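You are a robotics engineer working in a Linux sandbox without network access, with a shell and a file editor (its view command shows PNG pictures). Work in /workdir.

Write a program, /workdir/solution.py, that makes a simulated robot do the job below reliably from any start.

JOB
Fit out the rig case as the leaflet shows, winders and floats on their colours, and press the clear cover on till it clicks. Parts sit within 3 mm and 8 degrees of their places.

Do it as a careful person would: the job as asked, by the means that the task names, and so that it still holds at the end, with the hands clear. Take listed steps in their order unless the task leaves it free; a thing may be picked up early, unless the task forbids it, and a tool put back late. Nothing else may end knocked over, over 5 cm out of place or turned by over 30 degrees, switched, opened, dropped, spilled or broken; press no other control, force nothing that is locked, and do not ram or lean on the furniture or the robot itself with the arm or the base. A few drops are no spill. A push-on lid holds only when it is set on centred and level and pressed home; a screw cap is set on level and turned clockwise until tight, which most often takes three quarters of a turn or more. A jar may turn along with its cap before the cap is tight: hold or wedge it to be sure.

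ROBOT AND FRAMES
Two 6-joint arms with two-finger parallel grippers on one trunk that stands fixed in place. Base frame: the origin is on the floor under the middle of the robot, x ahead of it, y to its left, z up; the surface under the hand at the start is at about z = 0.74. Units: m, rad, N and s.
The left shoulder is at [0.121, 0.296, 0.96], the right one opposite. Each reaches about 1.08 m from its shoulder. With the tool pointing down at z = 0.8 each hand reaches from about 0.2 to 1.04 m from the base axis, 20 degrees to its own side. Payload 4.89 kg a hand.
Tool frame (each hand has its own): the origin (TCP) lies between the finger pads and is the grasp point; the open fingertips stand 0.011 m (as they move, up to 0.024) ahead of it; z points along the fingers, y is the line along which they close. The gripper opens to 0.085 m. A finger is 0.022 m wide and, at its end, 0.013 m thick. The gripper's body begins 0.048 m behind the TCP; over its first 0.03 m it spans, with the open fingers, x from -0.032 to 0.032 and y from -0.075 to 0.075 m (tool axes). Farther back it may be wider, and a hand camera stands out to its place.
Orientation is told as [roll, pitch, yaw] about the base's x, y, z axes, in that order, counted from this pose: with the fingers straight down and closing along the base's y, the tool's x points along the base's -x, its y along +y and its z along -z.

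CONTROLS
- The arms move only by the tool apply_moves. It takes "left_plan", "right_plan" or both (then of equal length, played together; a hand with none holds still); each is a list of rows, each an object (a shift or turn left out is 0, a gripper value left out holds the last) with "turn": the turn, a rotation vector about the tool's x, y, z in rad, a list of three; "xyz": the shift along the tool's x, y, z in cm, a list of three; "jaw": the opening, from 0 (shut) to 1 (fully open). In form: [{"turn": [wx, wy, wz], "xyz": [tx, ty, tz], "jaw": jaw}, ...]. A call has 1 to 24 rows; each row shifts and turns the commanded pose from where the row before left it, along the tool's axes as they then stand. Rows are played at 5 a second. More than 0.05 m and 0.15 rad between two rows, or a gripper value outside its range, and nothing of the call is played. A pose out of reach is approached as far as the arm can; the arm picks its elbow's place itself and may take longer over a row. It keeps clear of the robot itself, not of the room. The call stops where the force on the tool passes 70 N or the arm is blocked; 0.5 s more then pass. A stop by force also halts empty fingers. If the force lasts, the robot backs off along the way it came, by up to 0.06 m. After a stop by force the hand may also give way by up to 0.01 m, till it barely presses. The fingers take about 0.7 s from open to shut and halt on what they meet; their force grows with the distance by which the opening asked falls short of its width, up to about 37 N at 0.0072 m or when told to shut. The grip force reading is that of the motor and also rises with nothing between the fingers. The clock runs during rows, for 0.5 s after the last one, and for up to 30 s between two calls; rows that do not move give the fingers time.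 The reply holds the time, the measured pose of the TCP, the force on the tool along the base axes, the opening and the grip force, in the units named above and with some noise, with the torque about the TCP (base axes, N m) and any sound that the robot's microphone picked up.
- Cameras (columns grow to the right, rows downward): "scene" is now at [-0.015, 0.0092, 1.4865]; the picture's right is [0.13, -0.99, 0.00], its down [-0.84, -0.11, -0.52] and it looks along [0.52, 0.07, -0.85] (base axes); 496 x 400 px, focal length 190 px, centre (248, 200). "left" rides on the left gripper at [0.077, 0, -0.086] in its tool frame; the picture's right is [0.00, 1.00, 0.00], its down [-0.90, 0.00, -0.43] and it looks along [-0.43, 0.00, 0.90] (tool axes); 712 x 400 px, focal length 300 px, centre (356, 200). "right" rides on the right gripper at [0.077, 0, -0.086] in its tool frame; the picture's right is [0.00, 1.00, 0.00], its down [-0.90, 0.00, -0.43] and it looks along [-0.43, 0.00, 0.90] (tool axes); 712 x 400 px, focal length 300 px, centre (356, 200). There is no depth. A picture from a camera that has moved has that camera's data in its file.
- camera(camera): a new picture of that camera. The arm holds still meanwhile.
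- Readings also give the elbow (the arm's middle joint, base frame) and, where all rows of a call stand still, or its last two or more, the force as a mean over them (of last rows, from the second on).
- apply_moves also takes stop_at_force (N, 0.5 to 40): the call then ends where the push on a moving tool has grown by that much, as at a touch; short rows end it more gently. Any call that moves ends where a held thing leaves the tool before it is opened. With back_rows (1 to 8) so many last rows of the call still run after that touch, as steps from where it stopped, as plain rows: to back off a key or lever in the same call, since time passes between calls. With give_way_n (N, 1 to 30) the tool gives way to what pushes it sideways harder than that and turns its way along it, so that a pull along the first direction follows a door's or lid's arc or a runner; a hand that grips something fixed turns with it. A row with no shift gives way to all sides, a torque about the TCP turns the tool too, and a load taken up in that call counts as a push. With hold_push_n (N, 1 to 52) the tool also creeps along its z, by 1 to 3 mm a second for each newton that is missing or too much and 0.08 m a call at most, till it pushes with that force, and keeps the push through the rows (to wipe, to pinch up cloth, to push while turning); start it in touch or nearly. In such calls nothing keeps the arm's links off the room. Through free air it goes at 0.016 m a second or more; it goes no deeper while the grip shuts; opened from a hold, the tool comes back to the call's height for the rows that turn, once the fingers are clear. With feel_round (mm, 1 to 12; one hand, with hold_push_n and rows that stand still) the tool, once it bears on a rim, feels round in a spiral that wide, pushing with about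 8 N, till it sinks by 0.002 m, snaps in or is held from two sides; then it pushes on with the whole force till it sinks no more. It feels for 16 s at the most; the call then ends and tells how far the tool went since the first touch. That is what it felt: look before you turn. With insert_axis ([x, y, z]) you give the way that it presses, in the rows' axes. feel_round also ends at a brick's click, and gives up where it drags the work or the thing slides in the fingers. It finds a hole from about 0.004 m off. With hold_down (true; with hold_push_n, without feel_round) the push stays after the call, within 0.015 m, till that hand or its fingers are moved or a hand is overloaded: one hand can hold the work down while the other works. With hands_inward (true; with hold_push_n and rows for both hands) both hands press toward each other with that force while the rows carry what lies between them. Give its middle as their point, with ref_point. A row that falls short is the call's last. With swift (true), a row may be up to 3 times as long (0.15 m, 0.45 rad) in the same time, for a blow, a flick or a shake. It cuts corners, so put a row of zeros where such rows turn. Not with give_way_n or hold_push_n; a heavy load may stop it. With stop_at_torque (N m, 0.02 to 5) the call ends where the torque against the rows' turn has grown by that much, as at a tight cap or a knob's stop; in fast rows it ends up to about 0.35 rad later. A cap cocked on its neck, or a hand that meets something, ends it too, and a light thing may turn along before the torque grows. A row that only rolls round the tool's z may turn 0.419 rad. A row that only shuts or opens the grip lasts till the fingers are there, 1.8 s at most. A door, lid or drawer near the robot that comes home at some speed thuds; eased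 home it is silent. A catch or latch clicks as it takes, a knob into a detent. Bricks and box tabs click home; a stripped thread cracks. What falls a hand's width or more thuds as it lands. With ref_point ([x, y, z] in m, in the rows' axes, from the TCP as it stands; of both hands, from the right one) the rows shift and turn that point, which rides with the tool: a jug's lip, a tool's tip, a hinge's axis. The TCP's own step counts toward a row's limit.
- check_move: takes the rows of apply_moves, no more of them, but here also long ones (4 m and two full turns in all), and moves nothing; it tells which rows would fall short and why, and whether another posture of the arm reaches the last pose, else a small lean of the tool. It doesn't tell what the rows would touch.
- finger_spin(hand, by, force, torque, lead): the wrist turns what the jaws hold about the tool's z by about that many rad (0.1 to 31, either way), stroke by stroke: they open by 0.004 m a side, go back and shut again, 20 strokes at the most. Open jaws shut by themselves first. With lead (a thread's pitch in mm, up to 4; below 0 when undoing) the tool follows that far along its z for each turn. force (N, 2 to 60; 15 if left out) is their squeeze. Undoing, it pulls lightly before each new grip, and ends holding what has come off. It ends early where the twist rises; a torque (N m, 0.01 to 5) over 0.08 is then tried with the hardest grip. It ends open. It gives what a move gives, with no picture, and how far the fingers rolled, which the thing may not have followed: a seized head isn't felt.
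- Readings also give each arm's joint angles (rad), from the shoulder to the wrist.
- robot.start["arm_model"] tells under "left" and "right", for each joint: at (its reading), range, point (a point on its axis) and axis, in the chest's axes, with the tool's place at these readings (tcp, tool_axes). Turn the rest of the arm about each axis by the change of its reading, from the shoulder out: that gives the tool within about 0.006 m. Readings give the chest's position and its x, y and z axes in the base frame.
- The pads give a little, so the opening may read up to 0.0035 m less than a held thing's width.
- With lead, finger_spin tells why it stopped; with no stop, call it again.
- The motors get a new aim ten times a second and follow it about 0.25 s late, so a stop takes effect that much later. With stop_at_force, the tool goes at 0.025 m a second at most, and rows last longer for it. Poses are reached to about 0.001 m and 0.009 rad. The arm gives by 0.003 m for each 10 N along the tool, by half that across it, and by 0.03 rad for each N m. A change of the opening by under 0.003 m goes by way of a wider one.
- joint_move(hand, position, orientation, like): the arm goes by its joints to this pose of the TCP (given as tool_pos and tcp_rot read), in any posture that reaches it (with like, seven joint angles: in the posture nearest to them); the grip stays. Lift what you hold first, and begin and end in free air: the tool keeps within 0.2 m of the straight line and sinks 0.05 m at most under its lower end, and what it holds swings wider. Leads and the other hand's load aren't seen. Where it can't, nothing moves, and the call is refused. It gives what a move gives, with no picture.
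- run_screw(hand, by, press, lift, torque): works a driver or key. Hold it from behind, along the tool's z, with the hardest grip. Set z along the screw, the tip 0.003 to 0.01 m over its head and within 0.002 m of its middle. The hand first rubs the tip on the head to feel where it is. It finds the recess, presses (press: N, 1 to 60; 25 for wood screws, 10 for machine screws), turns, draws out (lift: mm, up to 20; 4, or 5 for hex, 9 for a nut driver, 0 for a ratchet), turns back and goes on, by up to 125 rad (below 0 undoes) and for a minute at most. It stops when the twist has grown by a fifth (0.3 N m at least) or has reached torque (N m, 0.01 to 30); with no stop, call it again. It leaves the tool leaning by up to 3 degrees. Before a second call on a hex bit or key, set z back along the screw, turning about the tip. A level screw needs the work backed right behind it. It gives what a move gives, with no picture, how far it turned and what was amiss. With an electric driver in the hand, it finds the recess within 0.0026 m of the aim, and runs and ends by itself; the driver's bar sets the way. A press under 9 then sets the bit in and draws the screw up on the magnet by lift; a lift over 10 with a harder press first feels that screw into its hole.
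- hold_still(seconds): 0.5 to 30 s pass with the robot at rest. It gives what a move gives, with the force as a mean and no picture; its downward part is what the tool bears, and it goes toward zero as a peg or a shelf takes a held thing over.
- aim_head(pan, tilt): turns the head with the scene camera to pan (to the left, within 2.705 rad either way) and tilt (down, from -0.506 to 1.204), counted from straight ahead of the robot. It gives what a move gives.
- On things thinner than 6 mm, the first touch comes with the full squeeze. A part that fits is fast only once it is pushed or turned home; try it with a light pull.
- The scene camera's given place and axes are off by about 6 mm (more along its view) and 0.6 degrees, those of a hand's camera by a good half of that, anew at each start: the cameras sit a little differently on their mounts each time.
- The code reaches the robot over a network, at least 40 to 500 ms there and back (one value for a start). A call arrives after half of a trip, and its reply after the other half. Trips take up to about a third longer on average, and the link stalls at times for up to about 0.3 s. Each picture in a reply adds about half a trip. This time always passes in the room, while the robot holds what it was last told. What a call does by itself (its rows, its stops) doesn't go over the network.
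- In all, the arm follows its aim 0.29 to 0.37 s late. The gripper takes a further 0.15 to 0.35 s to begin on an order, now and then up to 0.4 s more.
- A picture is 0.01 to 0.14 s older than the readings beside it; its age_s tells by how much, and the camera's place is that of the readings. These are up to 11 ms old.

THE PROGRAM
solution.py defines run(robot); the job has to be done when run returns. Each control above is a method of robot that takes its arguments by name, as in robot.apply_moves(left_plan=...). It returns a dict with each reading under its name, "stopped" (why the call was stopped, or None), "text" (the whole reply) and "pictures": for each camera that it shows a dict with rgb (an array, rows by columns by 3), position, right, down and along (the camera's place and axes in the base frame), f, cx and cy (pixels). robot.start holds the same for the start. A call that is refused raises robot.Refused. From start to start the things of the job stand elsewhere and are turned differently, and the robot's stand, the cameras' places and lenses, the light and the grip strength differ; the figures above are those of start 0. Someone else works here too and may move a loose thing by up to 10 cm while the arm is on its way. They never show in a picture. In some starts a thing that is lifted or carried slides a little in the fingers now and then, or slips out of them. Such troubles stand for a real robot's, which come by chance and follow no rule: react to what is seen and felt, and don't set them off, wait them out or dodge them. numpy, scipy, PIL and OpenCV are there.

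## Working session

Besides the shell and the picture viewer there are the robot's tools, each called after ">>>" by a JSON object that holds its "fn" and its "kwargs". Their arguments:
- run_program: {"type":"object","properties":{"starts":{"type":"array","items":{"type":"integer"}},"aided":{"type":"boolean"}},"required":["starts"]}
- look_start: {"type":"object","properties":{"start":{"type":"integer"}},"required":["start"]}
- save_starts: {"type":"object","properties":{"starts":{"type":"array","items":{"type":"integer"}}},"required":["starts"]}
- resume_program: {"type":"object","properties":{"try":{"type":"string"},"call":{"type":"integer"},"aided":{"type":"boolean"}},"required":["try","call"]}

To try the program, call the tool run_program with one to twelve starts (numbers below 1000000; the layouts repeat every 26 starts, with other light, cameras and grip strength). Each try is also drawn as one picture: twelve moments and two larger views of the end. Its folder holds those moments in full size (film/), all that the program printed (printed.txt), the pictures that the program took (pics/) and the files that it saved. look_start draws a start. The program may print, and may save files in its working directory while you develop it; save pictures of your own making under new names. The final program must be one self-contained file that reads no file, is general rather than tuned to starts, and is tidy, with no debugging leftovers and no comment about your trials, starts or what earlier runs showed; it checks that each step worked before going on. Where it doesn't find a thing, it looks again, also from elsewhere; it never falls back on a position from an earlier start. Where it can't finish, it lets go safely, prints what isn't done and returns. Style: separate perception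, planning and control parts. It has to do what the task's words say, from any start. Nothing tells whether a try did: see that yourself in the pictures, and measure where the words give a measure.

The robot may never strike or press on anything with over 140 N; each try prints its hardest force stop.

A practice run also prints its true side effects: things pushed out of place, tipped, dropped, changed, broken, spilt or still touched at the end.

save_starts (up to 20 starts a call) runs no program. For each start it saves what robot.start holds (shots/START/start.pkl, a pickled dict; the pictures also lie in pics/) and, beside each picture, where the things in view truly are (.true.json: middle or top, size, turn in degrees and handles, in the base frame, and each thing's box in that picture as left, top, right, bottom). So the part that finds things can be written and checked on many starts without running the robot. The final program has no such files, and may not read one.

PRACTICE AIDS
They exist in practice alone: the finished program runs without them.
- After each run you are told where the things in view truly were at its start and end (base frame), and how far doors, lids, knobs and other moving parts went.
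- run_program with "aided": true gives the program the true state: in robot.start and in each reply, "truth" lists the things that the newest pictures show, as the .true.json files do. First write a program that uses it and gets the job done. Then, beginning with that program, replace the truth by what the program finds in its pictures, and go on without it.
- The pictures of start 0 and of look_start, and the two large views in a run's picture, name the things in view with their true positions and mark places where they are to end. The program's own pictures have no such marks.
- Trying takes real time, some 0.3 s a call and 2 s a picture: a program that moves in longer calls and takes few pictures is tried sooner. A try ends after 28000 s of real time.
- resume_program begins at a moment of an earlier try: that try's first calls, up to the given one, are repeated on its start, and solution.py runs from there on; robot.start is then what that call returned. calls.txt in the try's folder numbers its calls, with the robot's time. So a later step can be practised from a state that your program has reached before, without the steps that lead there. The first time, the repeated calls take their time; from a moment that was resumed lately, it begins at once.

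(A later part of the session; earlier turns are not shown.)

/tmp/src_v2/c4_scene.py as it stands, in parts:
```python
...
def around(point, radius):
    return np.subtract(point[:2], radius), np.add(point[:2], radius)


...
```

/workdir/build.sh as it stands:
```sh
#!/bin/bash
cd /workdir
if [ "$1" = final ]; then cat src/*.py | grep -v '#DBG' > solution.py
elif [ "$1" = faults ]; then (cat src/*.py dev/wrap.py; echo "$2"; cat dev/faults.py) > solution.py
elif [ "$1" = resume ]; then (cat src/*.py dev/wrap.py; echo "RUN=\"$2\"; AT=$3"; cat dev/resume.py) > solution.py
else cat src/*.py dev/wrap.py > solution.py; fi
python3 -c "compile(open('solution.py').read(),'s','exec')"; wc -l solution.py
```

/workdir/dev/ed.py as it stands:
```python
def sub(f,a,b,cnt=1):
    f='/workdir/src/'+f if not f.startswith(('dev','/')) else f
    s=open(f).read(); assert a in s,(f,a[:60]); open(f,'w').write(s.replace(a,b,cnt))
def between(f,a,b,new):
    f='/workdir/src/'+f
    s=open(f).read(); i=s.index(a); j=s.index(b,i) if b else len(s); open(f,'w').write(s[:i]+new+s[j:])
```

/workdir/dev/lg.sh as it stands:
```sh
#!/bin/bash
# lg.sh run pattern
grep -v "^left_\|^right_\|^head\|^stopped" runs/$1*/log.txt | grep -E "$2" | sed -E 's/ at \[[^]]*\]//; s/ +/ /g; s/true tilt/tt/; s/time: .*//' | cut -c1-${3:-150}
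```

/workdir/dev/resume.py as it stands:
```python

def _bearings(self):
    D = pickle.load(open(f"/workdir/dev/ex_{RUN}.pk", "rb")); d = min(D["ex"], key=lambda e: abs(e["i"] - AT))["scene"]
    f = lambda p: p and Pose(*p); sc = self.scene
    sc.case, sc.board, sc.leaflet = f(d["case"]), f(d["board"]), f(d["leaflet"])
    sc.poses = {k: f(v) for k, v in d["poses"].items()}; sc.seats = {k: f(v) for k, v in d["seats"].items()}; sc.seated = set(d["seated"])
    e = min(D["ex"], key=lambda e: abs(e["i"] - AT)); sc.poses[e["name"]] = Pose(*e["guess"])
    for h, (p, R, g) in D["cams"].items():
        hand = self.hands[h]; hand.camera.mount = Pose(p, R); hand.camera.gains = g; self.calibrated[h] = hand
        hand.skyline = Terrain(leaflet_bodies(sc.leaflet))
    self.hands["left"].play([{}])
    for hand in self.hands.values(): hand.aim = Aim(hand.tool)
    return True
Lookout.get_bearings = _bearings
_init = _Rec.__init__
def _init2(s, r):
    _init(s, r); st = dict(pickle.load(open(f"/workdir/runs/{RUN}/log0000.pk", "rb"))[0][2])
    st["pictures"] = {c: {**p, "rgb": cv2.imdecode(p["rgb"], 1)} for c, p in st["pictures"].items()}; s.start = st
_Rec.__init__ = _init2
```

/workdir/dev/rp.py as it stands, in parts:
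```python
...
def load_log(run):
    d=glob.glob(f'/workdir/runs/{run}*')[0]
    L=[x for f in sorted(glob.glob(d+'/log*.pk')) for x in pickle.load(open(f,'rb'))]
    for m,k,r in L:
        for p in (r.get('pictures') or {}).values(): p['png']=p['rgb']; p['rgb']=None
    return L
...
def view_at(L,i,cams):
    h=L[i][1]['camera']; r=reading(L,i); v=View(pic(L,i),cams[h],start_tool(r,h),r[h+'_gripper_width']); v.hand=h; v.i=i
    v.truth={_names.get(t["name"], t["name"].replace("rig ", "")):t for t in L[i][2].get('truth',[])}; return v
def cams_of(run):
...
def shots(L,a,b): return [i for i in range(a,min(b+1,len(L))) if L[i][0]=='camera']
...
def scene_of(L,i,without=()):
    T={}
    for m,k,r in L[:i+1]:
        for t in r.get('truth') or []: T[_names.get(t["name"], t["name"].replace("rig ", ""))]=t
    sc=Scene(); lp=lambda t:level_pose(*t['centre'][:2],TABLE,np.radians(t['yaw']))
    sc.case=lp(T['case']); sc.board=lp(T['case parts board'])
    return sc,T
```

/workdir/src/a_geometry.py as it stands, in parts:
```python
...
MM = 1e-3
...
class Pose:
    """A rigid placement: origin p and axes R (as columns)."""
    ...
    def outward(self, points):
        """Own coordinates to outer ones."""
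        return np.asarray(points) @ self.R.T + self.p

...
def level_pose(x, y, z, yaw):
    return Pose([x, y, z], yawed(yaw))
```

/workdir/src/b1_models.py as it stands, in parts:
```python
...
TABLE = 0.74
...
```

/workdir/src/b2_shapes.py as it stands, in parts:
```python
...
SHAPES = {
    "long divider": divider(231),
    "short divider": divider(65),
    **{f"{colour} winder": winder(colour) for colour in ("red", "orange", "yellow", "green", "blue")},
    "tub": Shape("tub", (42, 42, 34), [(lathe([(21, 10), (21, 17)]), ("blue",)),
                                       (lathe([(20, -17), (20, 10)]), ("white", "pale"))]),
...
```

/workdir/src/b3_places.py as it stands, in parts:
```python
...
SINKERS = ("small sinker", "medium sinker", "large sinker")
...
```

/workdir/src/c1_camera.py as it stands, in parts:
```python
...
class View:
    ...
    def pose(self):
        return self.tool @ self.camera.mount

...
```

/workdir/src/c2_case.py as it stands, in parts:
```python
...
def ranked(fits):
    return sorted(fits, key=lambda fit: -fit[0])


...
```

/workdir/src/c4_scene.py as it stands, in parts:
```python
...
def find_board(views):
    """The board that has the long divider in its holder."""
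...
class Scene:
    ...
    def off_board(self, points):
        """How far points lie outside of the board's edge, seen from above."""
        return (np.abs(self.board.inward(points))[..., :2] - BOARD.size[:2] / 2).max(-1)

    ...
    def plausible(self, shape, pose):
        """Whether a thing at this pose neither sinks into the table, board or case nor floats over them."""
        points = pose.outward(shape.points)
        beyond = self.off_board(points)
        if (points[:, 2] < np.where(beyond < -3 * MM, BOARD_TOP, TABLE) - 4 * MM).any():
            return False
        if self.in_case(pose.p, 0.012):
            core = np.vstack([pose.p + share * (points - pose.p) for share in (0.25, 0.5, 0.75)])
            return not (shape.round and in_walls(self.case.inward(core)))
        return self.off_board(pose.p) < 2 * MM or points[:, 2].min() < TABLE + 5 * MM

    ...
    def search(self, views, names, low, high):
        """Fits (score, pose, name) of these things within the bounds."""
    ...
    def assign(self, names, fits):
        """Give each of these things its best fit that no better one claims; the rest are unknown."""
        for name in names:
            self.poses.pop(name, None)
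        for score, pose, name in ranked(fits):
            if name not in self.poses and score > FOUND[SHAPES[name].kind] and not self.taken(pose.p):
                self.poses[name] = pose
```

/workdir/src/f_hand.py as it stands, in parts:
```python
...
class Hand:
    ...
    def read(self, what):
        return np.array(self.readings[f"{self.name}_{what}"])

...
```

```bash
cd /workdir && cat dev/lib.py; python3 - <<'E'
exec(open('dev/ed.py').read())
sub('c4_scene.py','''        """Whether a thing at this pose neither sinks into the table, board or case nor floats over them."""
        points = pose.outward(shape.points)
        beyond = self.off_board(points)
        if (points''','''        """Whether a thing at this pose neither sinks into the stand, table, board or case nor floats over them."""
        points = pose.outward(shape.points)
        beyond = self.off_board(points)
        if pose.p[0] < STAND_EDGES[1, 0] + 4 * MM or (points''')
E
cat > dev/t_s17.py <<'E'
exec(open('/workdir/dev/rp.py').read())
for run in sys.argv[1:]:
    L=load_log(run); cams=cams_of(run)
    txt=open(glob.glob(f'runs/{run}*')[0]+'/log.txt').read()
    import re
    n=int(re.search(r'\[(\d+)\] leaflet',txt).group(1))
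    idx=shots(L,0,n)[-6:]
    V=[view_at(L,i,cams) for i in idx]
    sc,T=scene_of(L,n)
    sc.board=find_board(V) or sc.board
    sc.leaflet=level_pose(*T['case leaflet']['centre'][:2],TABLE,np.radians(T['case leaflet']['yaw']))@Pose([0,-0.095,0])
    for kinds in (("winder", "tub"), ("float",), ("sinker",)):
        names=[n for n in SHAPES if SHAPES[n].kind in kinds]
        fits=sc.search(V,names,*around(sc.board.p,0.32)); sc.assign(names,fits)
    for s,p,n in ranked(fits)[:12]: print(run,n,round(s,2),(p.p*1000).round(), [round(np.linalg.norm(p.p-T[m]['centre'])*1000) for m in SINKERS])
    for n in SINKERS: print(n, n in sc.poses and round(np.linalg.norm(sc.poses[n].p-T[n]['centre'])*1000))
E
python3 dev/t_s17.py 024_start173 026_start17
```

```text
import sys,glob,os; sys.path.insert(0,'/workdir/dev')
for f in sorted(glob.glob('/workdir/src/*.py')): exec(compile(open(f).read(),f,'exec'))
import ds,pickle,time
np.set_printoptions(precision=2,suppress=True,linewidth=160)
def start_tool(r,h): return Pose(r[h+'_tool_pos'],Rotation.from_euler('xyz',r[h+'_tcp_rot']).as_matrix()@TOOL_DOWN)
def dataset(s,cal=True):
    d=ds.load(s); cams={h:Camera(d['start']['pictures'][h],start_tool(d['start'],h)) for h in HANDS}
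    case=None
    if cal:
        c=pickle.load(open('/workdir/dev/cal.pk','rb'))[s]
        for h in HANDS: cams[h].mount=Pose(*c[h][:2]); cams[h].gains=c[h][2]
        case=Pose(*c['case'])
    V=[]
    for x in d['shots']:
        v=View(x['pic'],cams[x['hand']],Pose(x['p'],x['R']),x['width']); v.tag=x['tag']; v.hand=x['hand']; v.truth={t['name']:t for t in x['truth']}; V.append(v)
    return d,cams,V,case
024_start173 large sinker 0.6 [402. -74. 771.] [198, 168, 0]
024_start173 small sinker 0.55 [266.  70. 767.] [1, 363, 198]
024_start173 medium sinker 0.5 [ 542. -161.  749.] [360, 2, 166]
024_start173 medium sinker 0.49 [400. -72. 772.] [196, 171, 3]
024_start173 small sinker 0.41 [ 545. -161.  747.] [362, 3, 169]
024_start173 small sinker 0.41 [398. -70. 771.] [193, 174, 6]
024_start173 large sinker 0.39 [ 544. -160.  751.] [361, 4, 167]
024_start173 small sinker 0.38 [355. 174. 752.] [137, 386, 253]
024_start173 medium sinker 0.35 [349. 171. 752.] [130, 387, 252]
024_start173 large sinker 0.35 [344. 168. 754.] [125, 386, 250]
024_start173 small sinker 0.32 [ 773. -255.  762.] [602, 248, 413]
024_start173 medium sinker 0.29 [270.  71. 769.] [4, 360, 196]
small sinker 1
medium sinker 2
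large sinker 0
026_start17 large sinker 0.65 [402. -73. 771.] [197, 169, 1]
026_start17 small sinker 0.58 [267.  73. 767.] [2, 364, 200]
026_start17 medium sinker 0.46 [ 543. -161.  749.] [361, 2, 167]
026_start17 medium sinker 0.45 [400. -75. 769.] [197, 170, 3]
026_start17 large sinker 0.41 [ 545. -159.  751.] [361, 5, 167]
026_start17 small sinker 0.39 [ 541. -162.  747.] [361, 3, 167]
026_start17 medium sinker 0.3 [270.  72. 769.] [4, 360, 197]
026_start17 medium sinker 0.25 [197.  48. 760.] [74, 405, 238]
026_start17 small sinker 0.24 [191.  41. 747.] [84, 407, 241]
026_start17 large sinker 0.24 [194.  48. 762.] [77, 408, 241]
026_start17 small sinker 0.21 [398. -68. 756.] [191, 174, 17]
026_start17 medium sinker 0.21 [174. -11. 749.] [125, 399, 237]
small sinker 2
medium sinker 2
large sinker 1
```

```bash
cd /workdir && ./build.sh && cp solution.py dev/sol_027.py && df -h /workdir | tail -1 && du -sh runs
```

```text
2507 solution.py
/dev/vda        252G  6.4G   75G   8% /
4.8G	runs
```

>>> {"fn": "run_program", "kwargs": {"starts": [208,209,210,211,212,213,214,215,216,217], "aided": true}}

```text
start 208: the program ran to its end; ended at 847 s after 516 calls; force stops 0; side effects: none; picture: runs/027_start208/film.png
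truly, at the start (base frame, m): rig case middle [0.328, -0.082, 0.752], turned -92.0 degrees; long divider middle [0.44, 0.245, 0.77], turned -90.0 degrees; short divider middle [0.315, 0.315, 0.77], turned -90.0 degrees; red rig winder middle [0.474, 0.18, 0.775], turned -166.0 degrees; orange rig winder middle [0.318, 0.199, 0.775], turned -172.0 degrees; yellow rig winder middle [0.624, 0.138, 0.766], turned 136.0 degrees; green rig winder middle [0.253, 0.295, 0.766], turned -179.0 degrees; blue rig winder middle [0.527, 0.404, 0.775], turned 24.0 degrees; spare hook tub middle [0.504, 0.077, 0.766], turned 20.0 degrees; medium sinker middle [0.248, 0.216, 0.76], turned 73.0 degrees; large sinker middle [0.377, 0.344, 0.771], turned 43.0 degrees; orange float middle [0.376, 0.231, 0.776], turned 179.0 degrees; white float middle [0.465, 0.44, 0.767], turned 144.0 degrees; clear cover middle [0.52, -0.098, 0.782], turned -97.0 degrees; case leaflet middle [0.778, 0.092, 0.873], turned -93.0 degrees; case parts board middle [0.42, 0.245, 0.753], turned -90.0 degrees
truly, at the end (base frame, m): rig case middle [0.328, -0.075, 0.752], turned -92.0 degrees; long divider middle [0.329, -0.075, 0.766], turned -92.0 degrees; short divider middle [0.292, -0.092, 0.766], turned 178.0 degrees; red rig winder middle [0.368, 0.021, 0.771], turned 88.0 degrees; orange rig winder middle [0.367, -0.013, 0.771], turned 88.0 degrees; yellow rig winder middle [0.366, -0.047, 0.771], turned 88.0 degrees; green rig winder middle [0.365, -0.081, 0.771], turned 88.0 degrees; blue rig winder middle [0.364, -0.115, 0.771], turned -92.0 degrees; spare hook tub middle [0.361, -0.163, 0.762], turned 36.0 degrees; small sinker middle [0.294, 0.02, 0.763], turned -148.0 degrees; medium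 sinker middle [0.292, -0.018, 0.765], turned 99.0 degrees; large sinker middle [0.291, -0.059, 0.767], turned 34.0 degrees; orange float middle [0.289, -0.124, 0.772], turned -155.0 degrees; white float middle [0.287, -0.165, 0.772], turned 76.0 degrees; clear cover middle [0.328, -0.075, 0.794], turned -92.0 degrees
The rig case is fitted out and closed.

start 209: the program ran to its end; ended at 914 s after 542 calls; force stops 0; side effects: none; picture: runs/027_start209/film.png
truly, at the start (base frame, m): rig case middle [0.363, -0.131, 0.752], turned -87.0 degrees; long divider middle [0.44, 0.245, 0.77], turned -90.0 degrees; short divider middle [0.315, 0.315, 0.77], turned -90.0 degrees; red rig winder middle [0.309, 0.027, 0.748], turned -5.0 degrees; orange rig winder middle [0.558, 0.316, 0.775], turned 36.0 degrees; yellow rig winder middle [0.336, 0.406, 0.775], turned -176.0 degrees; green rig winder middle [0.499, 0.055, 0.767], turned 76.0 degrees; blue rig winder middle [0.244, 0.151, 0.766], turned 172.0 degrees; spare hook tub middle [0.678, 0.347, 0.757], turned -160.0 degrees; medium sinker middle [0.594, 0.414, 0.76], turned 131.0 degrees; large sinker middle [0.302, 0.115, 0.771], turned -57.0 degrees; orange float middle [0.489, 0.156, 0.776], turned 7.0 degrees; white float middle [0.594, 0.144, 0.767], turned 122.0 degrees; clear cover middle [0.535, -0.09, 0.782], turned -90.0 degrees; red beaded hook middle [0.509, -0.412, 0.756], turned -76.0 degrees; blue beaded hook middle [0.412, -0.426, 0.756], turned -96.0 degrees
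truly, at the end (base frame, m): rig case middle [0.362, -0.129, 0.752], turned -87.0 degrees; long divider middle [0.362, -0.13, 0.766], turned -87.0 degrees; short divider middle [0.328, -0.149, 0.766], turned -177.0 degrees; red rig winder middle [0.394, -0.031, 0.771], turned -87.0 degrees; orange rig winder middle [0.395, -0.065, 0.771], turned 93.0 degrees; yellow rig winder middle [0.397, -0.099, 0.771], turned 93.0 degrees; green rig winder middle [0.398, -0.133, 0.771], turned 93.0 degrees; blue rig winder middle [0.4, -0.167, 0.771], turned -87.0 degrees; spare hook tub middle [0.403, -0.215, 0.762], turned -164.0 degrees; small sinker middle [0.32, -0.038, 0.763], turned -92.0 degrees; medium sinker middle [0.322, -0.076, 0.765], turned 76.0 degrees; large sinker middle [0.323, -0.116, 0.767], turned -87.0 degrees; orange float middle [0.327, -0.181, 0.772], turned -35.0 degrees; white float middle [0.329, -0.223, 0.772], turned 74.0 degrees; clear cover middle [0.362, -0.129, 0.794], turned -87.0 degrees
The rig case is fitted out and closed.

start 210: the program ran to its end; ended at 802 s after 543 calls; force stops 0; side effects: none; picture: runs/027_start210/film.png
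truly, at the start (base frame, m): rig case middle [0.272, -0.248, 0.752], turned -89.0 degrees; long divider middle [0.39, 0.095, 0.77], turned -90.0 degrees; short divider middle [0.265, 0.165, 0.77], turned -90.0 degrees; red rig winder middle [0.208, 0.173, 0.766], turned -108.0 degrees; orange rig winder middle [0.576, -0.021, 0.766], turned -53.0 degrees; yellow rig winder middle [0.526, -0.037, 0.766], turned 178.0 degrees; green rig winder middle [0.204, -0.029, 0.766], turned -1.0 degrees; blue rig winder middle [0.552, 0.051, 0.766], turned 25.0 degrees; spare hook tub middle [0.211, 0.091, 0.761], turned -176.0 degrees; large sinker middle [0.595, 0.188, 0.762], turned -93.0 degrees; orange float middle [0.36, 0.202, 0.776], turned 94.0 degrees; white float middle [0.272, 0.043, 0.776], turned -48.0 degrees; clear cover middle [0.485, -0.253, 0.782], turned -102.0 degrees; case leaflet middle [0.732, -0.074, 0.873], turned -95.0 degrees
truly, at the end (base frame, m): rig case middle [0.272, -0.248, 0.752], turned -89.0 degrees; long divider middle [0.273, -0.247, 0.766], turned -89.0 degrees; short divider middle [0.239, -0.266, 0.766], turned 1.0 degrees; red rig winder middle [0.307, -0.151, 0.771], turned -89.0 degrees; orange rig winder middle [0.307, -0.184, 0.771], turned -90.0 degrees; yellow rig winder middle [0.308, -0.218, 0.771], turned -89.0 degrees; green rig winder middle [0.308, -0.252, 0.771], turned 91.0 degrees; blue rig winder middle [0.308, -0.286, 0.771], turned 91.0 degrees; spare hook tub middle [0.308, -0.335, 0.762], turned -174.0 degrees; small sinker middle [0.233, -0.155, 0.763], turned 103.0 degrees; medium sinker middle [0.233, -0.192, 0.765], turned -48.0 degrees; large sinker middle [0.234, -0.233, 0.767], turned -139.0 degrees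; orange float middle [0.235, -0.298, 0.772], turned 42.0 degrees; white float middle [0.236, -0.34, 0.772], turned -134.0 degrees; clear cover middle [0.272, -0.248, 0.794], turned -89.0 degrees
long divider: it slipped out of the fingers
The rig case is fitted out and closed.

start 211: the program ran to its end; ended at 939 s after 549 calls; force stops 0; side effects: none; picture: runs/027_start211/film.png
truly, at the start (base frame, m): rig case middle [0.394, -0.155, 0.752], turned -85.0 degrees; long divider middle [0.49, 0.195, 0.77], turned -90.0 degrees; short divider middle [0.365, 0.265, 0.77], turned -90.0 degrees; red rig winder middle [0.649, 0.297, 0.766], turned -7.0 degrees; orange rig winder middle [0.318, 0.23, 0.766], turned 169.0 degrees; yellow rig winder middle [0.681, 0.172, 0.766], turned 68.0 degrees; green rig winder middle [0.696, 0.037, 0.766], turned 99.0 degrees; blue rig winder middle [0.708, 0.299, 0.766], turned 131.0 degrees; spare hook tub middle [0.474, 0.035, 0.766], turned -58.0 degrees; large sinker middle [0.46, 0.177, 0.771], turned -156.0 degrees; orange float middle [0.555, 0.105, 0.776], turned 146.0 degrees; white float middle [0.693, 0.227, 0.767], turned -112.0 degrees; clear cover middle [0.627, -0.133, 0.782], turned -87.0 degrees; case parts board middle [0.47, 0.195, 0.753], turned -90.0 degrees; red beaded hook middle [0.559, -0.462, 0.756], turned -76.0 degrees; case leaflet middle [0.848, 0.035, 0.873], turned -88.0 degrees
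truly, at the end (base frame, m): rig case middle [0.395, -0.156, 0.752], turned -85.0 degrees; long divider middle [0.395, -0.157, 0.766], turned -85.0 degrees; short divider middle [0.361, -0.177, 0.766], turned -175.0 degrees; red rig winder middle [0.424, -0.057, 0.771], turned -85.0 degrees; orange rig winder middle [0.426, -0.091, 0.771], turned 95.0 degrees; yellow rig winder middle [0.429, -0.125, 0.771], turned 95.0 degrees; green rig winder middle [0.432, -0.159, 0.771], turned 95.0 degrees; blue rig winder middle [0.434, -0.192, 0.771], turned 95.0 degrees; spare hook tub middle [0.438, -0.241, 0.762], turned -28.0 degrees; small sinker middle [0.35, -0.067, 0.763], turned -67.0 degrees; medium sinker middle [0.353, -0.103, 0.765], turned -67.0 degrees; large sinker middle [0.356, -0.144, 0.767], turned 172.0 degrees; orange float middle [0.361, -0.209, 0.772], turned 92.0 degrees; white float middle [0.364, -0.251, 0.772], turned -157.0 degrees; clear cover middle [0.395, -0.156, 0.794], turned -85.0 degrees
long divider: it slipped out of the fingers
The rig case is fitted out and closed.

start 212: the program ran to its end; ended at 1004 s after 580 calls; force stops 0; side effects: none; picture: runs/027_start212/film.png
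truly, at the start (base frame, m): rig case middle [0.434, -0.267, 0.752], turned -89.0 degrees; long divider middle [0.54, 0.095, 0.77], turned -90.0 degrees; short divider middle [0.415, 0.165, 0.77], turned -90.0 degrees; red rig winder middle [0.749, -0.073, 0.766], turned 166.0 degrees; orange rig winder middle [0.729, 0.017, 0.766], turned 45.0 degrees; yellow rig winder middle [0.449, 0.261, 0.775], turned 155.0 degrees; green rig winder middle [0.708, -0.079, 0.748], turned 77.0 degrees; blue rig winder middle [0.571, -0.071, 0.775], turned 49.0 degrees; spare hook tub middle [0.478, -0.067, 0.766], turned 78.0 degrees; small sinker middle [0.588, 0.283, 0.747], turned -178.0 degrees; medium sinker middle [0.623, 0.244, 0.769], turned 38.0 degrees; large sinker middle [0.419, 0.093, 0.771], turned -118.0 degrees; orange float middle [0.385, 0.197, 0.776], turned 80.0 degrees; white float middle [0.694, 0.119, 0.767], turned 30.0 degrees; clear cover middle [0.647, -0.246, 0.782], turned 88.0 degrees; case parts board middle [0.52, 0.095, 0.753], turned -90.0 degrees
truly, at the end (base frame, m): rig case middle [0.435, -0.269, 0.752], turned -89.0 degrees; long divider middle [0.435, -0.269, 0.766], turned -89.0 degrees; short divider middle [0.4, -0.287, 0.766], turned -179.0 degrees; red rig winder middle [0.469, -0.171, 0.771], turned 91.0 degrees; orange rig winder middle [0.47, -0.205, 0.771], turned 91.0 degrees; yellow rig winder middle [0.471, -0.239, 0.771], turned 91.0 degrees; green rig winder middle [0.47, -0.273, 0.771], turned -89.0 degrees; blue rig winder middle [0.472, -0.307, 0.771], turned 91.0 degrees; spare hook tub middle [0.473, -0.355, 0.762], turned 50.0 degrees; small sinker middle [0.395, -0.176, 0.763], turned -54.0 degrees; medium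 sinker middle [0.396, -0.214, 0.765], turned 18.0 degrees; large sinker middle [0.397, -0.255, 0.767], turned -150.0 degrees; orange float middle [0.398, -0.319, 0.772], turned 8.0 degrees; white float middle [0.398, -0.361, 0.772], turned -6.0 degrees; clear cover middle [0.435, -0.269, 0.794], turned 91.0 degrees
The rig case is fitted out and closed.

start 213: the program ran to its end; ended at 922 s after 646 calls; force stops 0; side effects: none; picture: runs/027_start213/film.png
truly, at the start (base frame, m): rig case middle [0.293, -0.236, 0.752], turned -87.0 degrees; long divider middle [0.39, 0.145, 0.77], turned -90.0 degrees; short divider middle [0.265, 0.215, 0.77], turned -90.0 degrees; red rig winder middle [0.279, 0.274, 0.775], turned -102.0 degrees; orange rig winder middle [0.434, 0.217, 0.775], turned 107.0 degrees; yellow rig winder middle [0.36, 0.337, 0.766], turned -76.0 degrees; green rig winder middle [0.463, -0.012, 0.775], turned 122.0 degrees; blue rig winder middle [0.204, 0.288, 0.766], turned 28.0 degrees; spare hook tub middle [0.22, 0.169, 0.763], turned 93.0 degrees; medium sinker middle [0.268, -0.014, 0.769], turned -61.0 degrees; large sinker middle [0.473, 0.12, 0.771], turned 64.0 degrees; orange float middle [0.544, -0.027, 0.767], turned 133.0 degrees; white float middle [0.335, 0.129, 0.776], turned -109.0 degrees; clear cover middle [0.489, -0.222, 0.782], turned -87.0 degrees; case leaflet middle [0.719, 0.025, 0.873], turned -92.0 degrees; case parts board middle [0.37, 0.145, 0.753], turned -90.0 degrees
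truly, at the end (base frame, m): rig case middle [0.293, -0.239, 0.752], turned -87.0 degrees; long divider middle [0.293, -0.239, 0.766], turned -87.0 degrees; short divider middle [0.259, -0.259, 0.766], turned 3.0 degrees; red rig winder middle [0.323, -0.14, 0.771], turned -87.0 degrees; orange rig winder middle [0.326, -0.174, 0.771], turned 93.0 degrees; yellow rig winder middle [0.328, -0.207, 0.771], turned -87.0 degrees; green rig winder middle [0.329, -0.242, 0.771], turned 93.0 degrees; blue rig winder middle [0.332, -0.276, 0.771], turned 93.0 degrees; spare hook tub middle [0.335, -0.324, 0.762], turned 126.0 degrees; small sinker middle [0.249, -0.148, 0.763], turned 15.0 degrees; medium sinker middle [0.251, -0.185, 0.765], turned -98.0 degrees; large sinker middle [0.254, -0.227, 0.767], turned 32.0 degrees; orange float middle [0.258, -0.291, 0.772], turned 90.0 degrees; white float middle [0.26, -0.333, 0.772], turned -164.0 degrees; clear cover middle [0.293, -0.239, 0.794], turned -87.0 degrees
short divider: it slipped out of the fingers
small sinker: it slipped out of the fingers
small sinker: it slipped out of the fingers
cover: it slipped out of the fingers
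The rig case is fitted out and closed.

start 214: the program ran to its end; ended at 2446 s after 1109 calls; force stops 0; side effects: none; picture: runs/027_start214/film.png
truly, at the start (base frame, m): rig case middle [0.304, -0.284, 0.752], turned -105.0 degrees; long divider middle [0.39, 0.095, 0.77], turned -90.0 degrees; short divider middle [0.265, 0.165, 0.77], turned -90.0 degrees; red rig winder middle [0.267, 0.011, 0.775], turned -118.0 degrees; orange rig winder middle [0.358, -0.046, 0.775], turned 162.0 degrees; yellow rig winder middle [0.587, 0.255, 0.766], turned 103.0 degrees; green rig winder middle [0.564, -0.093, 0.766], turned -87.0 degrees; blue rig winder middle [0.587, 0.019, 0.766], turned -138.0 degrees; spare hook tub middle [0.281, -0.066, 0.766], turned 23.0 degrees; small sinker middle [0.455, 0.204, 0.767], turned 34.0 degrees; large sinker middle [0.503, -0.029, 0.771], turned -51.0 degrees; orange float middle [0.254, 0.245, 0.776], turned -17.0 degrees; white float middle [0.199, 0.183, 0.767], turned -171.0 degrees; clear cover middle [0.532, -0.283, 0.782], turned -77.0 degrees; case parts board middle [0.37, 0.095, 0.753], turned -90.0 degrees; case leaflet middle [0.763, -0.102, 0.873], turned -89.0 degrees
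truly, at the end (base frame, m): rig case middle [0.305, -0.283, 0.752], turned -105.0 degrees; long divider middle [0.305, -0.283, 0.766], turned -105.0 degrees; short divider middle [0.266, -0.291, 0.766], turned -15.0 degrees; red rig winder middle [0.364, -0.198, 0.771], turned -105.0 degrees; orange rig winder middle [0.356, -0.231, 0.771], turned -105.0 degrees; yellow rig winder middle [0.347, -0.264, 0.771], turned -105.0 degrees; green rig winder middle [0.339, -0.297, 0.771], turned -105.0 degrees; blue rig winder middle [0.329, -0.33, 0.771], turned -105.0 degrees; spare hook tub middle [0.317, -0.376, 0.762], turned 18.0 degrees; small sinker middle [0.458, 0.205, 0.767], turned 34.0 degrees; medium sinker middle [0.282, -0.219, 0.765], turned 158.0 degrees; large sinker middle [0.272, -0.258, 0.767], turned -88.0 degrees; orange float middle [0.255, -0.322, 0.772], turned 90.0 degrees; white float middle [0.185, 0.142, 0.752], turned 62.0 degrees; clear cover middle [0.532, -0.283, 0.782], turned -77.0 degrees
yellow winder: it slipped out of the fingers
small sinker: the grip had the wrong width
small sinker: the grip had the wrong width
small sinker: the grip had the wrong width
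small sinker: the grip had the wrong width
small sinker: the grip had the wrong width
small sinker: the grip had the wrong width
small sinker: the grip had the wrong width
small sinker: the grip had the wrong width
small sinker: the grip had the wrong width
small sinker: the fingers can't get at it
white float: it doesn't go into its place
white float: it can't be found
small sinker: the fingers can't get at it
white float: the fingers can't get at it
small sinker: the fingers can't get at it
white float: the fingers can't get at it
Not in place: small sinker, white float, cover

start 215: the program ran to its end; ended at 958 s after 517 calls; force stops 0; side effects: none; picture: runs/027_start215/film.png
truly, at the start (base frame, m): rig case middle [0.345, -0.235, 0.752], turned -85.0 degrees; long divider middle [0.44, 0.095, 0.77], turned -90.0 degrees; short divider middle [0.315, 0.165, 0.77], turned -90.0 degrees; red rig winder middle [0.498, -0.051, 0.775], turned -85.0 degrees; orange rig winder middle [0.481, 0.149, 0.775], turned -176.0 degrees; yellow rig winder middle [0.654, 0.222, 0.766], turned -64.0 degrees; green rig winder middle [0.533, 0.236, 0.775], turned -63.0 degrees; blue rig winder middle [0.375, 0.129, 0.775], turned -5.0 degrees; spare hook tub middle [0.27, 0.009, 0.763], turned -132.0 degrees; small sinker middle [0.61, 0.031, 0.758], turned 107.0 degrees; medium sinker middle [0.37, -0.071, 0.769], turned -82.0 degrees; large sinker middle [0.615, -0.029, 0.762], turned -11.0 degrees; orange float middle [0.251, 0.113, 0.767], turned 140.0 degrees; white float middle [0.473, 0.248, 0.776], turned -28.0 degrees; clear cover middle [0.58, -0.267, 0.782], turned -107.0 degrees; case parts board middle [0.42, 0.095, 0.753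], turned -90.0 degrees
truly, at the end (base frame, m): rig case middle [0.345, -0.237, 0.752], turned -85.0 degrees; long divider middle [0.345, -0.238, 0.766], turned -85.0 degrees; short divider middle [0.312, -0.258, 0.766], turned -175.0 degrees; red rig winder middle [0.373, -0.138, 0.771], turned -85.0 degrees; orange rig winder middle [0.377, -0.172, 0.771], turned 95.0 degrees; yellow rig winder middle [0.379, -0.206, 0.771], turned -85.0 degrees; green rig winder middle [0.382, -0.239, 0.771], turned -85.0 degrees; blue rig winder middle [0.385, -0.274, 0.771], turned -85.0 degrees; spare hook tub middle [0.389, -0.322, 0.762], turned -115.0 degrees; small sinker middle [0.3, -0.148, 0.763], turned 67.0 degrees; medium sinker middle [0.303, -0.185, 0.765], turned -118.0 degrees; large sinker middle [0.306, -0.226, 0.767], turned -40.0 degrees; orange float middle [0.312, -0.291, 0.772], turned 101.0 degrees; white float middle [0.315, -0.332, 0.772], turned -68.0 degrees; clear cover middle [0.345, -0.237, 0.794], turned -85.0 degrees
The rig case is fitted out and closed.

start 216: the program ran to its end; ended at 953 s after 567 calls; force stops 0; side effects: none; picture: runs/027_start216/film.png
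truly, at the start (base frame, m): rig case middle [0.453, -0.217, 0.752], turned 90.0 degrees; long divider middle [0.54, 0.195, 0.77], turned -90.0 degrees; short divider middle [0.415, 0.265, 0.77], turned -90.0 degrees; red rig winder middle [0.373, 0.387, 0.766], turned 118.0 degrees; orange rig winder middle [0.498, 0.174, 0.775], turned 84.0 degrees; yellow rig winder middle [0.728, -0.003, 0.766], turned -31.0 degrees; green rig winder middle [0.449, 0.318, 0.775], turned -26.0 degrees; blue rig winder middle [0.763, 0.295, 0.766], turned 34.0 degrees; spare hook tub middle [0.362, 0.129, 0.762], turned -56.0 degrees; small sinker middle [0.521, 0.399, 0.758], turned -124.0 degrees; medium sinker middle [0.389, 0.253, 0.769], turned 15.0 degrees; large sinker middle [0.352, 0.082, 0.751], turned -102.0 degrees; orange float middle [0.492, -0.017, 0.767], turned 113.0 degrees; white float middle [0.601, 0.352, 0.776], turned -177.0 degrees; clear cover middle [0.643, -0.193, 0.782], turned -96.0 degrees; case parts board middle [0.52, 0.195, 0.753], turned -90.0 degrees
truly, at the end (base frame, m): rig case middle [0.452, -0.216, 0.752], turned 90.0 degrees; long divider middle [0.452, -0.217, 0.766], turned -90.0 degrees; short divider middle [0.488, -0.198, 0.766], turned 180.0 degrees; red rig winder middle [0.416, -0.313, 0.771], turned 90.0 degrees; orange rig winder middle [0.416, -0.279, 0.771], turned 90.0 degrees; yellow rig winder middle [0.416, -0.245, 0.771], turned -91.0 degrees; green rig winder middle [0.416, -0.211, 0.771], turned -90.0 degrees; blue rig winder middle [0.416, -0.177, 0.771], turned 90.0 degrees; spare hook tub middle [0.417, -0.128, 0.762], turned -74.0 degrees; medium sinker middle [0.491, -0.272, 0.765], turned -21.0 degrees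; large sinker middle [0.491, -0.232, 0.767], turned -20.0 degrees; orange float middle [0.491, -0.166, 0.772], turned 54.0 degrees; white float middle [0.49, -0.124, 0.772], turned 146.0 degrees; clear cover middle [0.452, -0.216, 0.794], turned -90.0 degrees
The rig case is fitted out and closed.

start 217: the program ran to its end; ended at 931 s after 576 calls; force stops 0; side effects: none; picture: runs/027_start217/film.png
truly, at the start (base frame, m): rig case middle [0.347, -0.313, 0.752], turned -99.0 degrees; long divider middle [0.44, 0.095, 0.77], turned -90.0 degrees; short divider middle [0.315, 0.165, 0.77], turned -90.0 degrees; red rig winder middle [0.424, 0.281, 0.766], turned -84.0 degrees; orange rig winder middle [0.602, 0.087, 0.766], turned 75.0 degrees; yellow rig winder middle [0.303, 0.087, 0.775], turned -169.0 degrees; green rig winder middle [0.281, -0.073, 0.775], turned -119.0 degrees; blue rig winder middle [0.617, 0.257, 0.748], turned -167.0 degrees; spare hook tub middle [0.605, -0.021, 0.757], turned -102.0 degrees; medium sinker middle [0.595, 0.028, 0.76], turned -92.0 degrees; large sinker middle [0.618, 0.183, 0.762], turned -62.0 degrees; orange float middle [0.453, 0.24, 0.776], turned -73.0 degrees; white float middle [0.613, -0.105, 0.767], turned 142.0 degrees; clear cover middle [0.55, -0.304, 0.782], turned -95.0 degrees; case leaflet middle [0.783, -0.1, 0.873], turned -96.0 degrees; case parts board middle [0.42, 0.095, 0.753], turned -90.0 degrees
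truly, at the end (base frame, m): rig case middle [0.346, -0.313, 0.752], turned -99.0 degrees; long divider middle [0.346, -0.313, 0.766], turned -99.0 degrees; short divider middle [0.309, -0.326, 0.766], turned -9.0 degrees; red rig winder middle [0.397, -0.223, 0.771], turned -99.0 degrees; orange rig winder middle [0.392, -0.257, 0.771], turned 82.0 degrees; yellow rig winder middle [0.386, -0.29, 0.771], turned -99.0 degrees; green rig winder middle [0.382, -0.324, 0.771], turned -99.0 degrees; blue rig winder middle [0.376, -0.357, 0.771], turned 81.0 degrees; spare hook tub middle [0.368, -0.405, 0.762], turned -82.0 degrees; small sinker middle [0.322, -0.215, 0.763], turned 13.0 degrees; medium sinker middle [0.317, -0.252, 0.765], turned -154.0 degrees; large sinker middle [0.311, -0.293, 0.767], turned -124.0 degrees; orange float middle [0.301, -0.357, 0.772], turned -128.0 degrees; white float middle [0.294, -0.398, 0.772], turned 111.0 degrees; clear cover middle [0.346, -0.313, 0.794], turned -98.0 degrees
medium sinker: it slipped out of the fingers
The rig case is fitted out and closed.
```

```bash
cd /workdir && dev/lg.sh 027_start214 "survey .*sinker|survey white|sinker|width|white float|thread" 170 | sed -n 1,400p | grep -n "" | awk 'NR<6 || (NR>18 && NR<60)'
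```

```text
1: [79] survey white float 0.00 tilt 0.0 yaw 15.7 | err [ 0.3 -0.4 0. ] tt 0 yaw -171.0
2: [79] survey medium sinker 0.00 tilt 0.0 yaw -5.3 | err [ 0.3 -0.8 -0. ] tt 0 yaw -165.0
3: [79] survey large sinker 0.00 tilt 0.0 yaw -3.8 | err [ 0.2 0.1 -0. ] tt 0 yaw -51.0
4: [79] survey small sinker 0.00 tilt 0.0 yaw 0.9 | err [-0. 0. 0.] tt 0 yaw 34.0
5: width 0.0038 0.004 23.4
19: width 0.0161 0.016 26.9
20: thread False [0. 0. 0.] [-0.04 0.47 0.67] [-1.2 -0.1 0.9]
21: width 0.0161 0.016 26.9
22: thread False [0. 0. 0.] [0.48 0.3 0.35] [-0.2 -0.3 0.8]
23: width 0.0159 0.016 26.8
24: thread False [0. 0. 0.] [-0.86 -0.28 -0.32] [ 0.8 -0.6 1. ]
25: width 0.0417 0.042 27.1
26: thread True [0. 0. 0.] [-0.08 -0.81 -0.91] [0.7 0.8 2.8]
27: [392] examine small sinker 0.69 tilt 0.0 yaw 3.6 | err [ 0.2 -0.3 -0. ] tt 0 yaw 34.0
28: [392] rival medium sinker 0.42 tilt 0.0 yaw -7.6 | err [ 99.3 -85.2 7. ] tt 0 yaw -165.0
29: [392] rival large sinker 0.36 tilt 113.2 yaw 18.3 | err [-39.2 232.9 -12.4] tt 0 yaw -51.0
30: [398] confirm small sinker 0.49 tilt 0.0 yaw 3.1 | err [-0.1 -0.3 -0. ] tt 0 yaw 34.0
31: width 0.0114 0.014 26.9
32:small sinker: the grip had the wrong width
33: [411] examine small sinker 0.75 tilt 0.0 yaw 6.1 | err [ 0.2 -0.2 -0. ] tt 0 yaw 34.0
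34: [411] rival medium sinker 0.44 tilt 0.0 yaw 0.7 | err [ 99.5 -85.4 7. ] tt 0 yaw -165.0
35: [411] rival large sinker 0.36 tilt 112.4 yaw -13.4 | err [-39.2 233. -12.4] tt 0 yaw -51.0
36: [417] confirm small sinker 0.58 tilt 0.0 yaw 8.8 | err [ 0.4 -0.4 -0. ] tt 0 yaw 34.0
37: width 0.0106 0.014 27.1
38:small sinker: the grip had the wrong width
39: [428] examine small sinker 0.77 tilt 0.0 yaw -1.2 | err [ 0.5 0.4 -0. ] tt 0 yaw 36.0
40: [428] rival medium sinker 0.45 tilt 0.0 yaw -40.5 | err [ 99.7 -85.9 7. ] tt 0 yaw -165.0
41: [428] rival large sinker 0.32 tilt 0.0 yaw -36.9 | err [-49.9 229.2 -4. ] tt 0 yaw -51.0
42: [436] confirm small sinker 0.41 tilt 0.0 yaw -3.8 | err [ 0.4 0.7 -0. ] tt 0 yaw 36.0
43: width 0.0096 0.014 26.9
44:small sinker: the grip had the wrong width
45: [448] examine small sinker 0.68 tilt 0.0 yaw 13.5 | err [-0.6 0.8 0. ] tt 0 yaw 35.0
46: [448] rival medium sinker 0.40 tilt 0.0 yaw 8.7 | err [101.2 -87.9 7. ] tt 0 yaw -165.0
47: [448] rival large sinker 0.29 tilt 90.0 yaw 159.4 | err [-41.7 235.1 -11. ] tt 0 yaw -51.0
48: [454] confirm small sinker 0.43 tilt 0.0 yaw 14.8 | err [-0.4 0.6 0. ] tt 0 yaw 35.0
49: width 0.0097 0.014 27.5
50:small sinker: the grip had the wrong width
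51: [465] examine small sinker 0.68 tilt 0.0 yaw 1.7 | err [-0.3 -0.2 0. ] tt 0 yaw 37.0
52: [465] rival medium sinker 0.34 tilt 90.0 yaw 12.1 | err [110.6 -85.4 -2. ] tt 0 yaw -165.0
53: [465] rival large sinker 0.29 tilt 90.0 yaw 157.8 | err [-41.9 235. -11. ] tt 0 yaw -51.0
54: [471] confirm small sinker 0.47 tilt 0.0 yaw -3.7 | err [-0.3 0.1 0. ] tt 0 yaw 37.0
55: width 0.0108 0.014 27.0
56:small sinker: the grip had the wrong width
57: [482] examine small sinker 0.72 tilt 0.0 yaw 4.9 | err [-0.1 0.3 -0. ] tt 0 yaw 37.0
58: [482] rival medium sinker 0.39 tilt 87.4 yaw -98.3 | err [109.7 -84.5 3. ] tt 0 yaw -165.0
59: [482] rival large sinker 0.29 tilt 90.0 yaw 149.3 | err [-42.1 234.8 -11. ] tt 0 yaw -51.0
```

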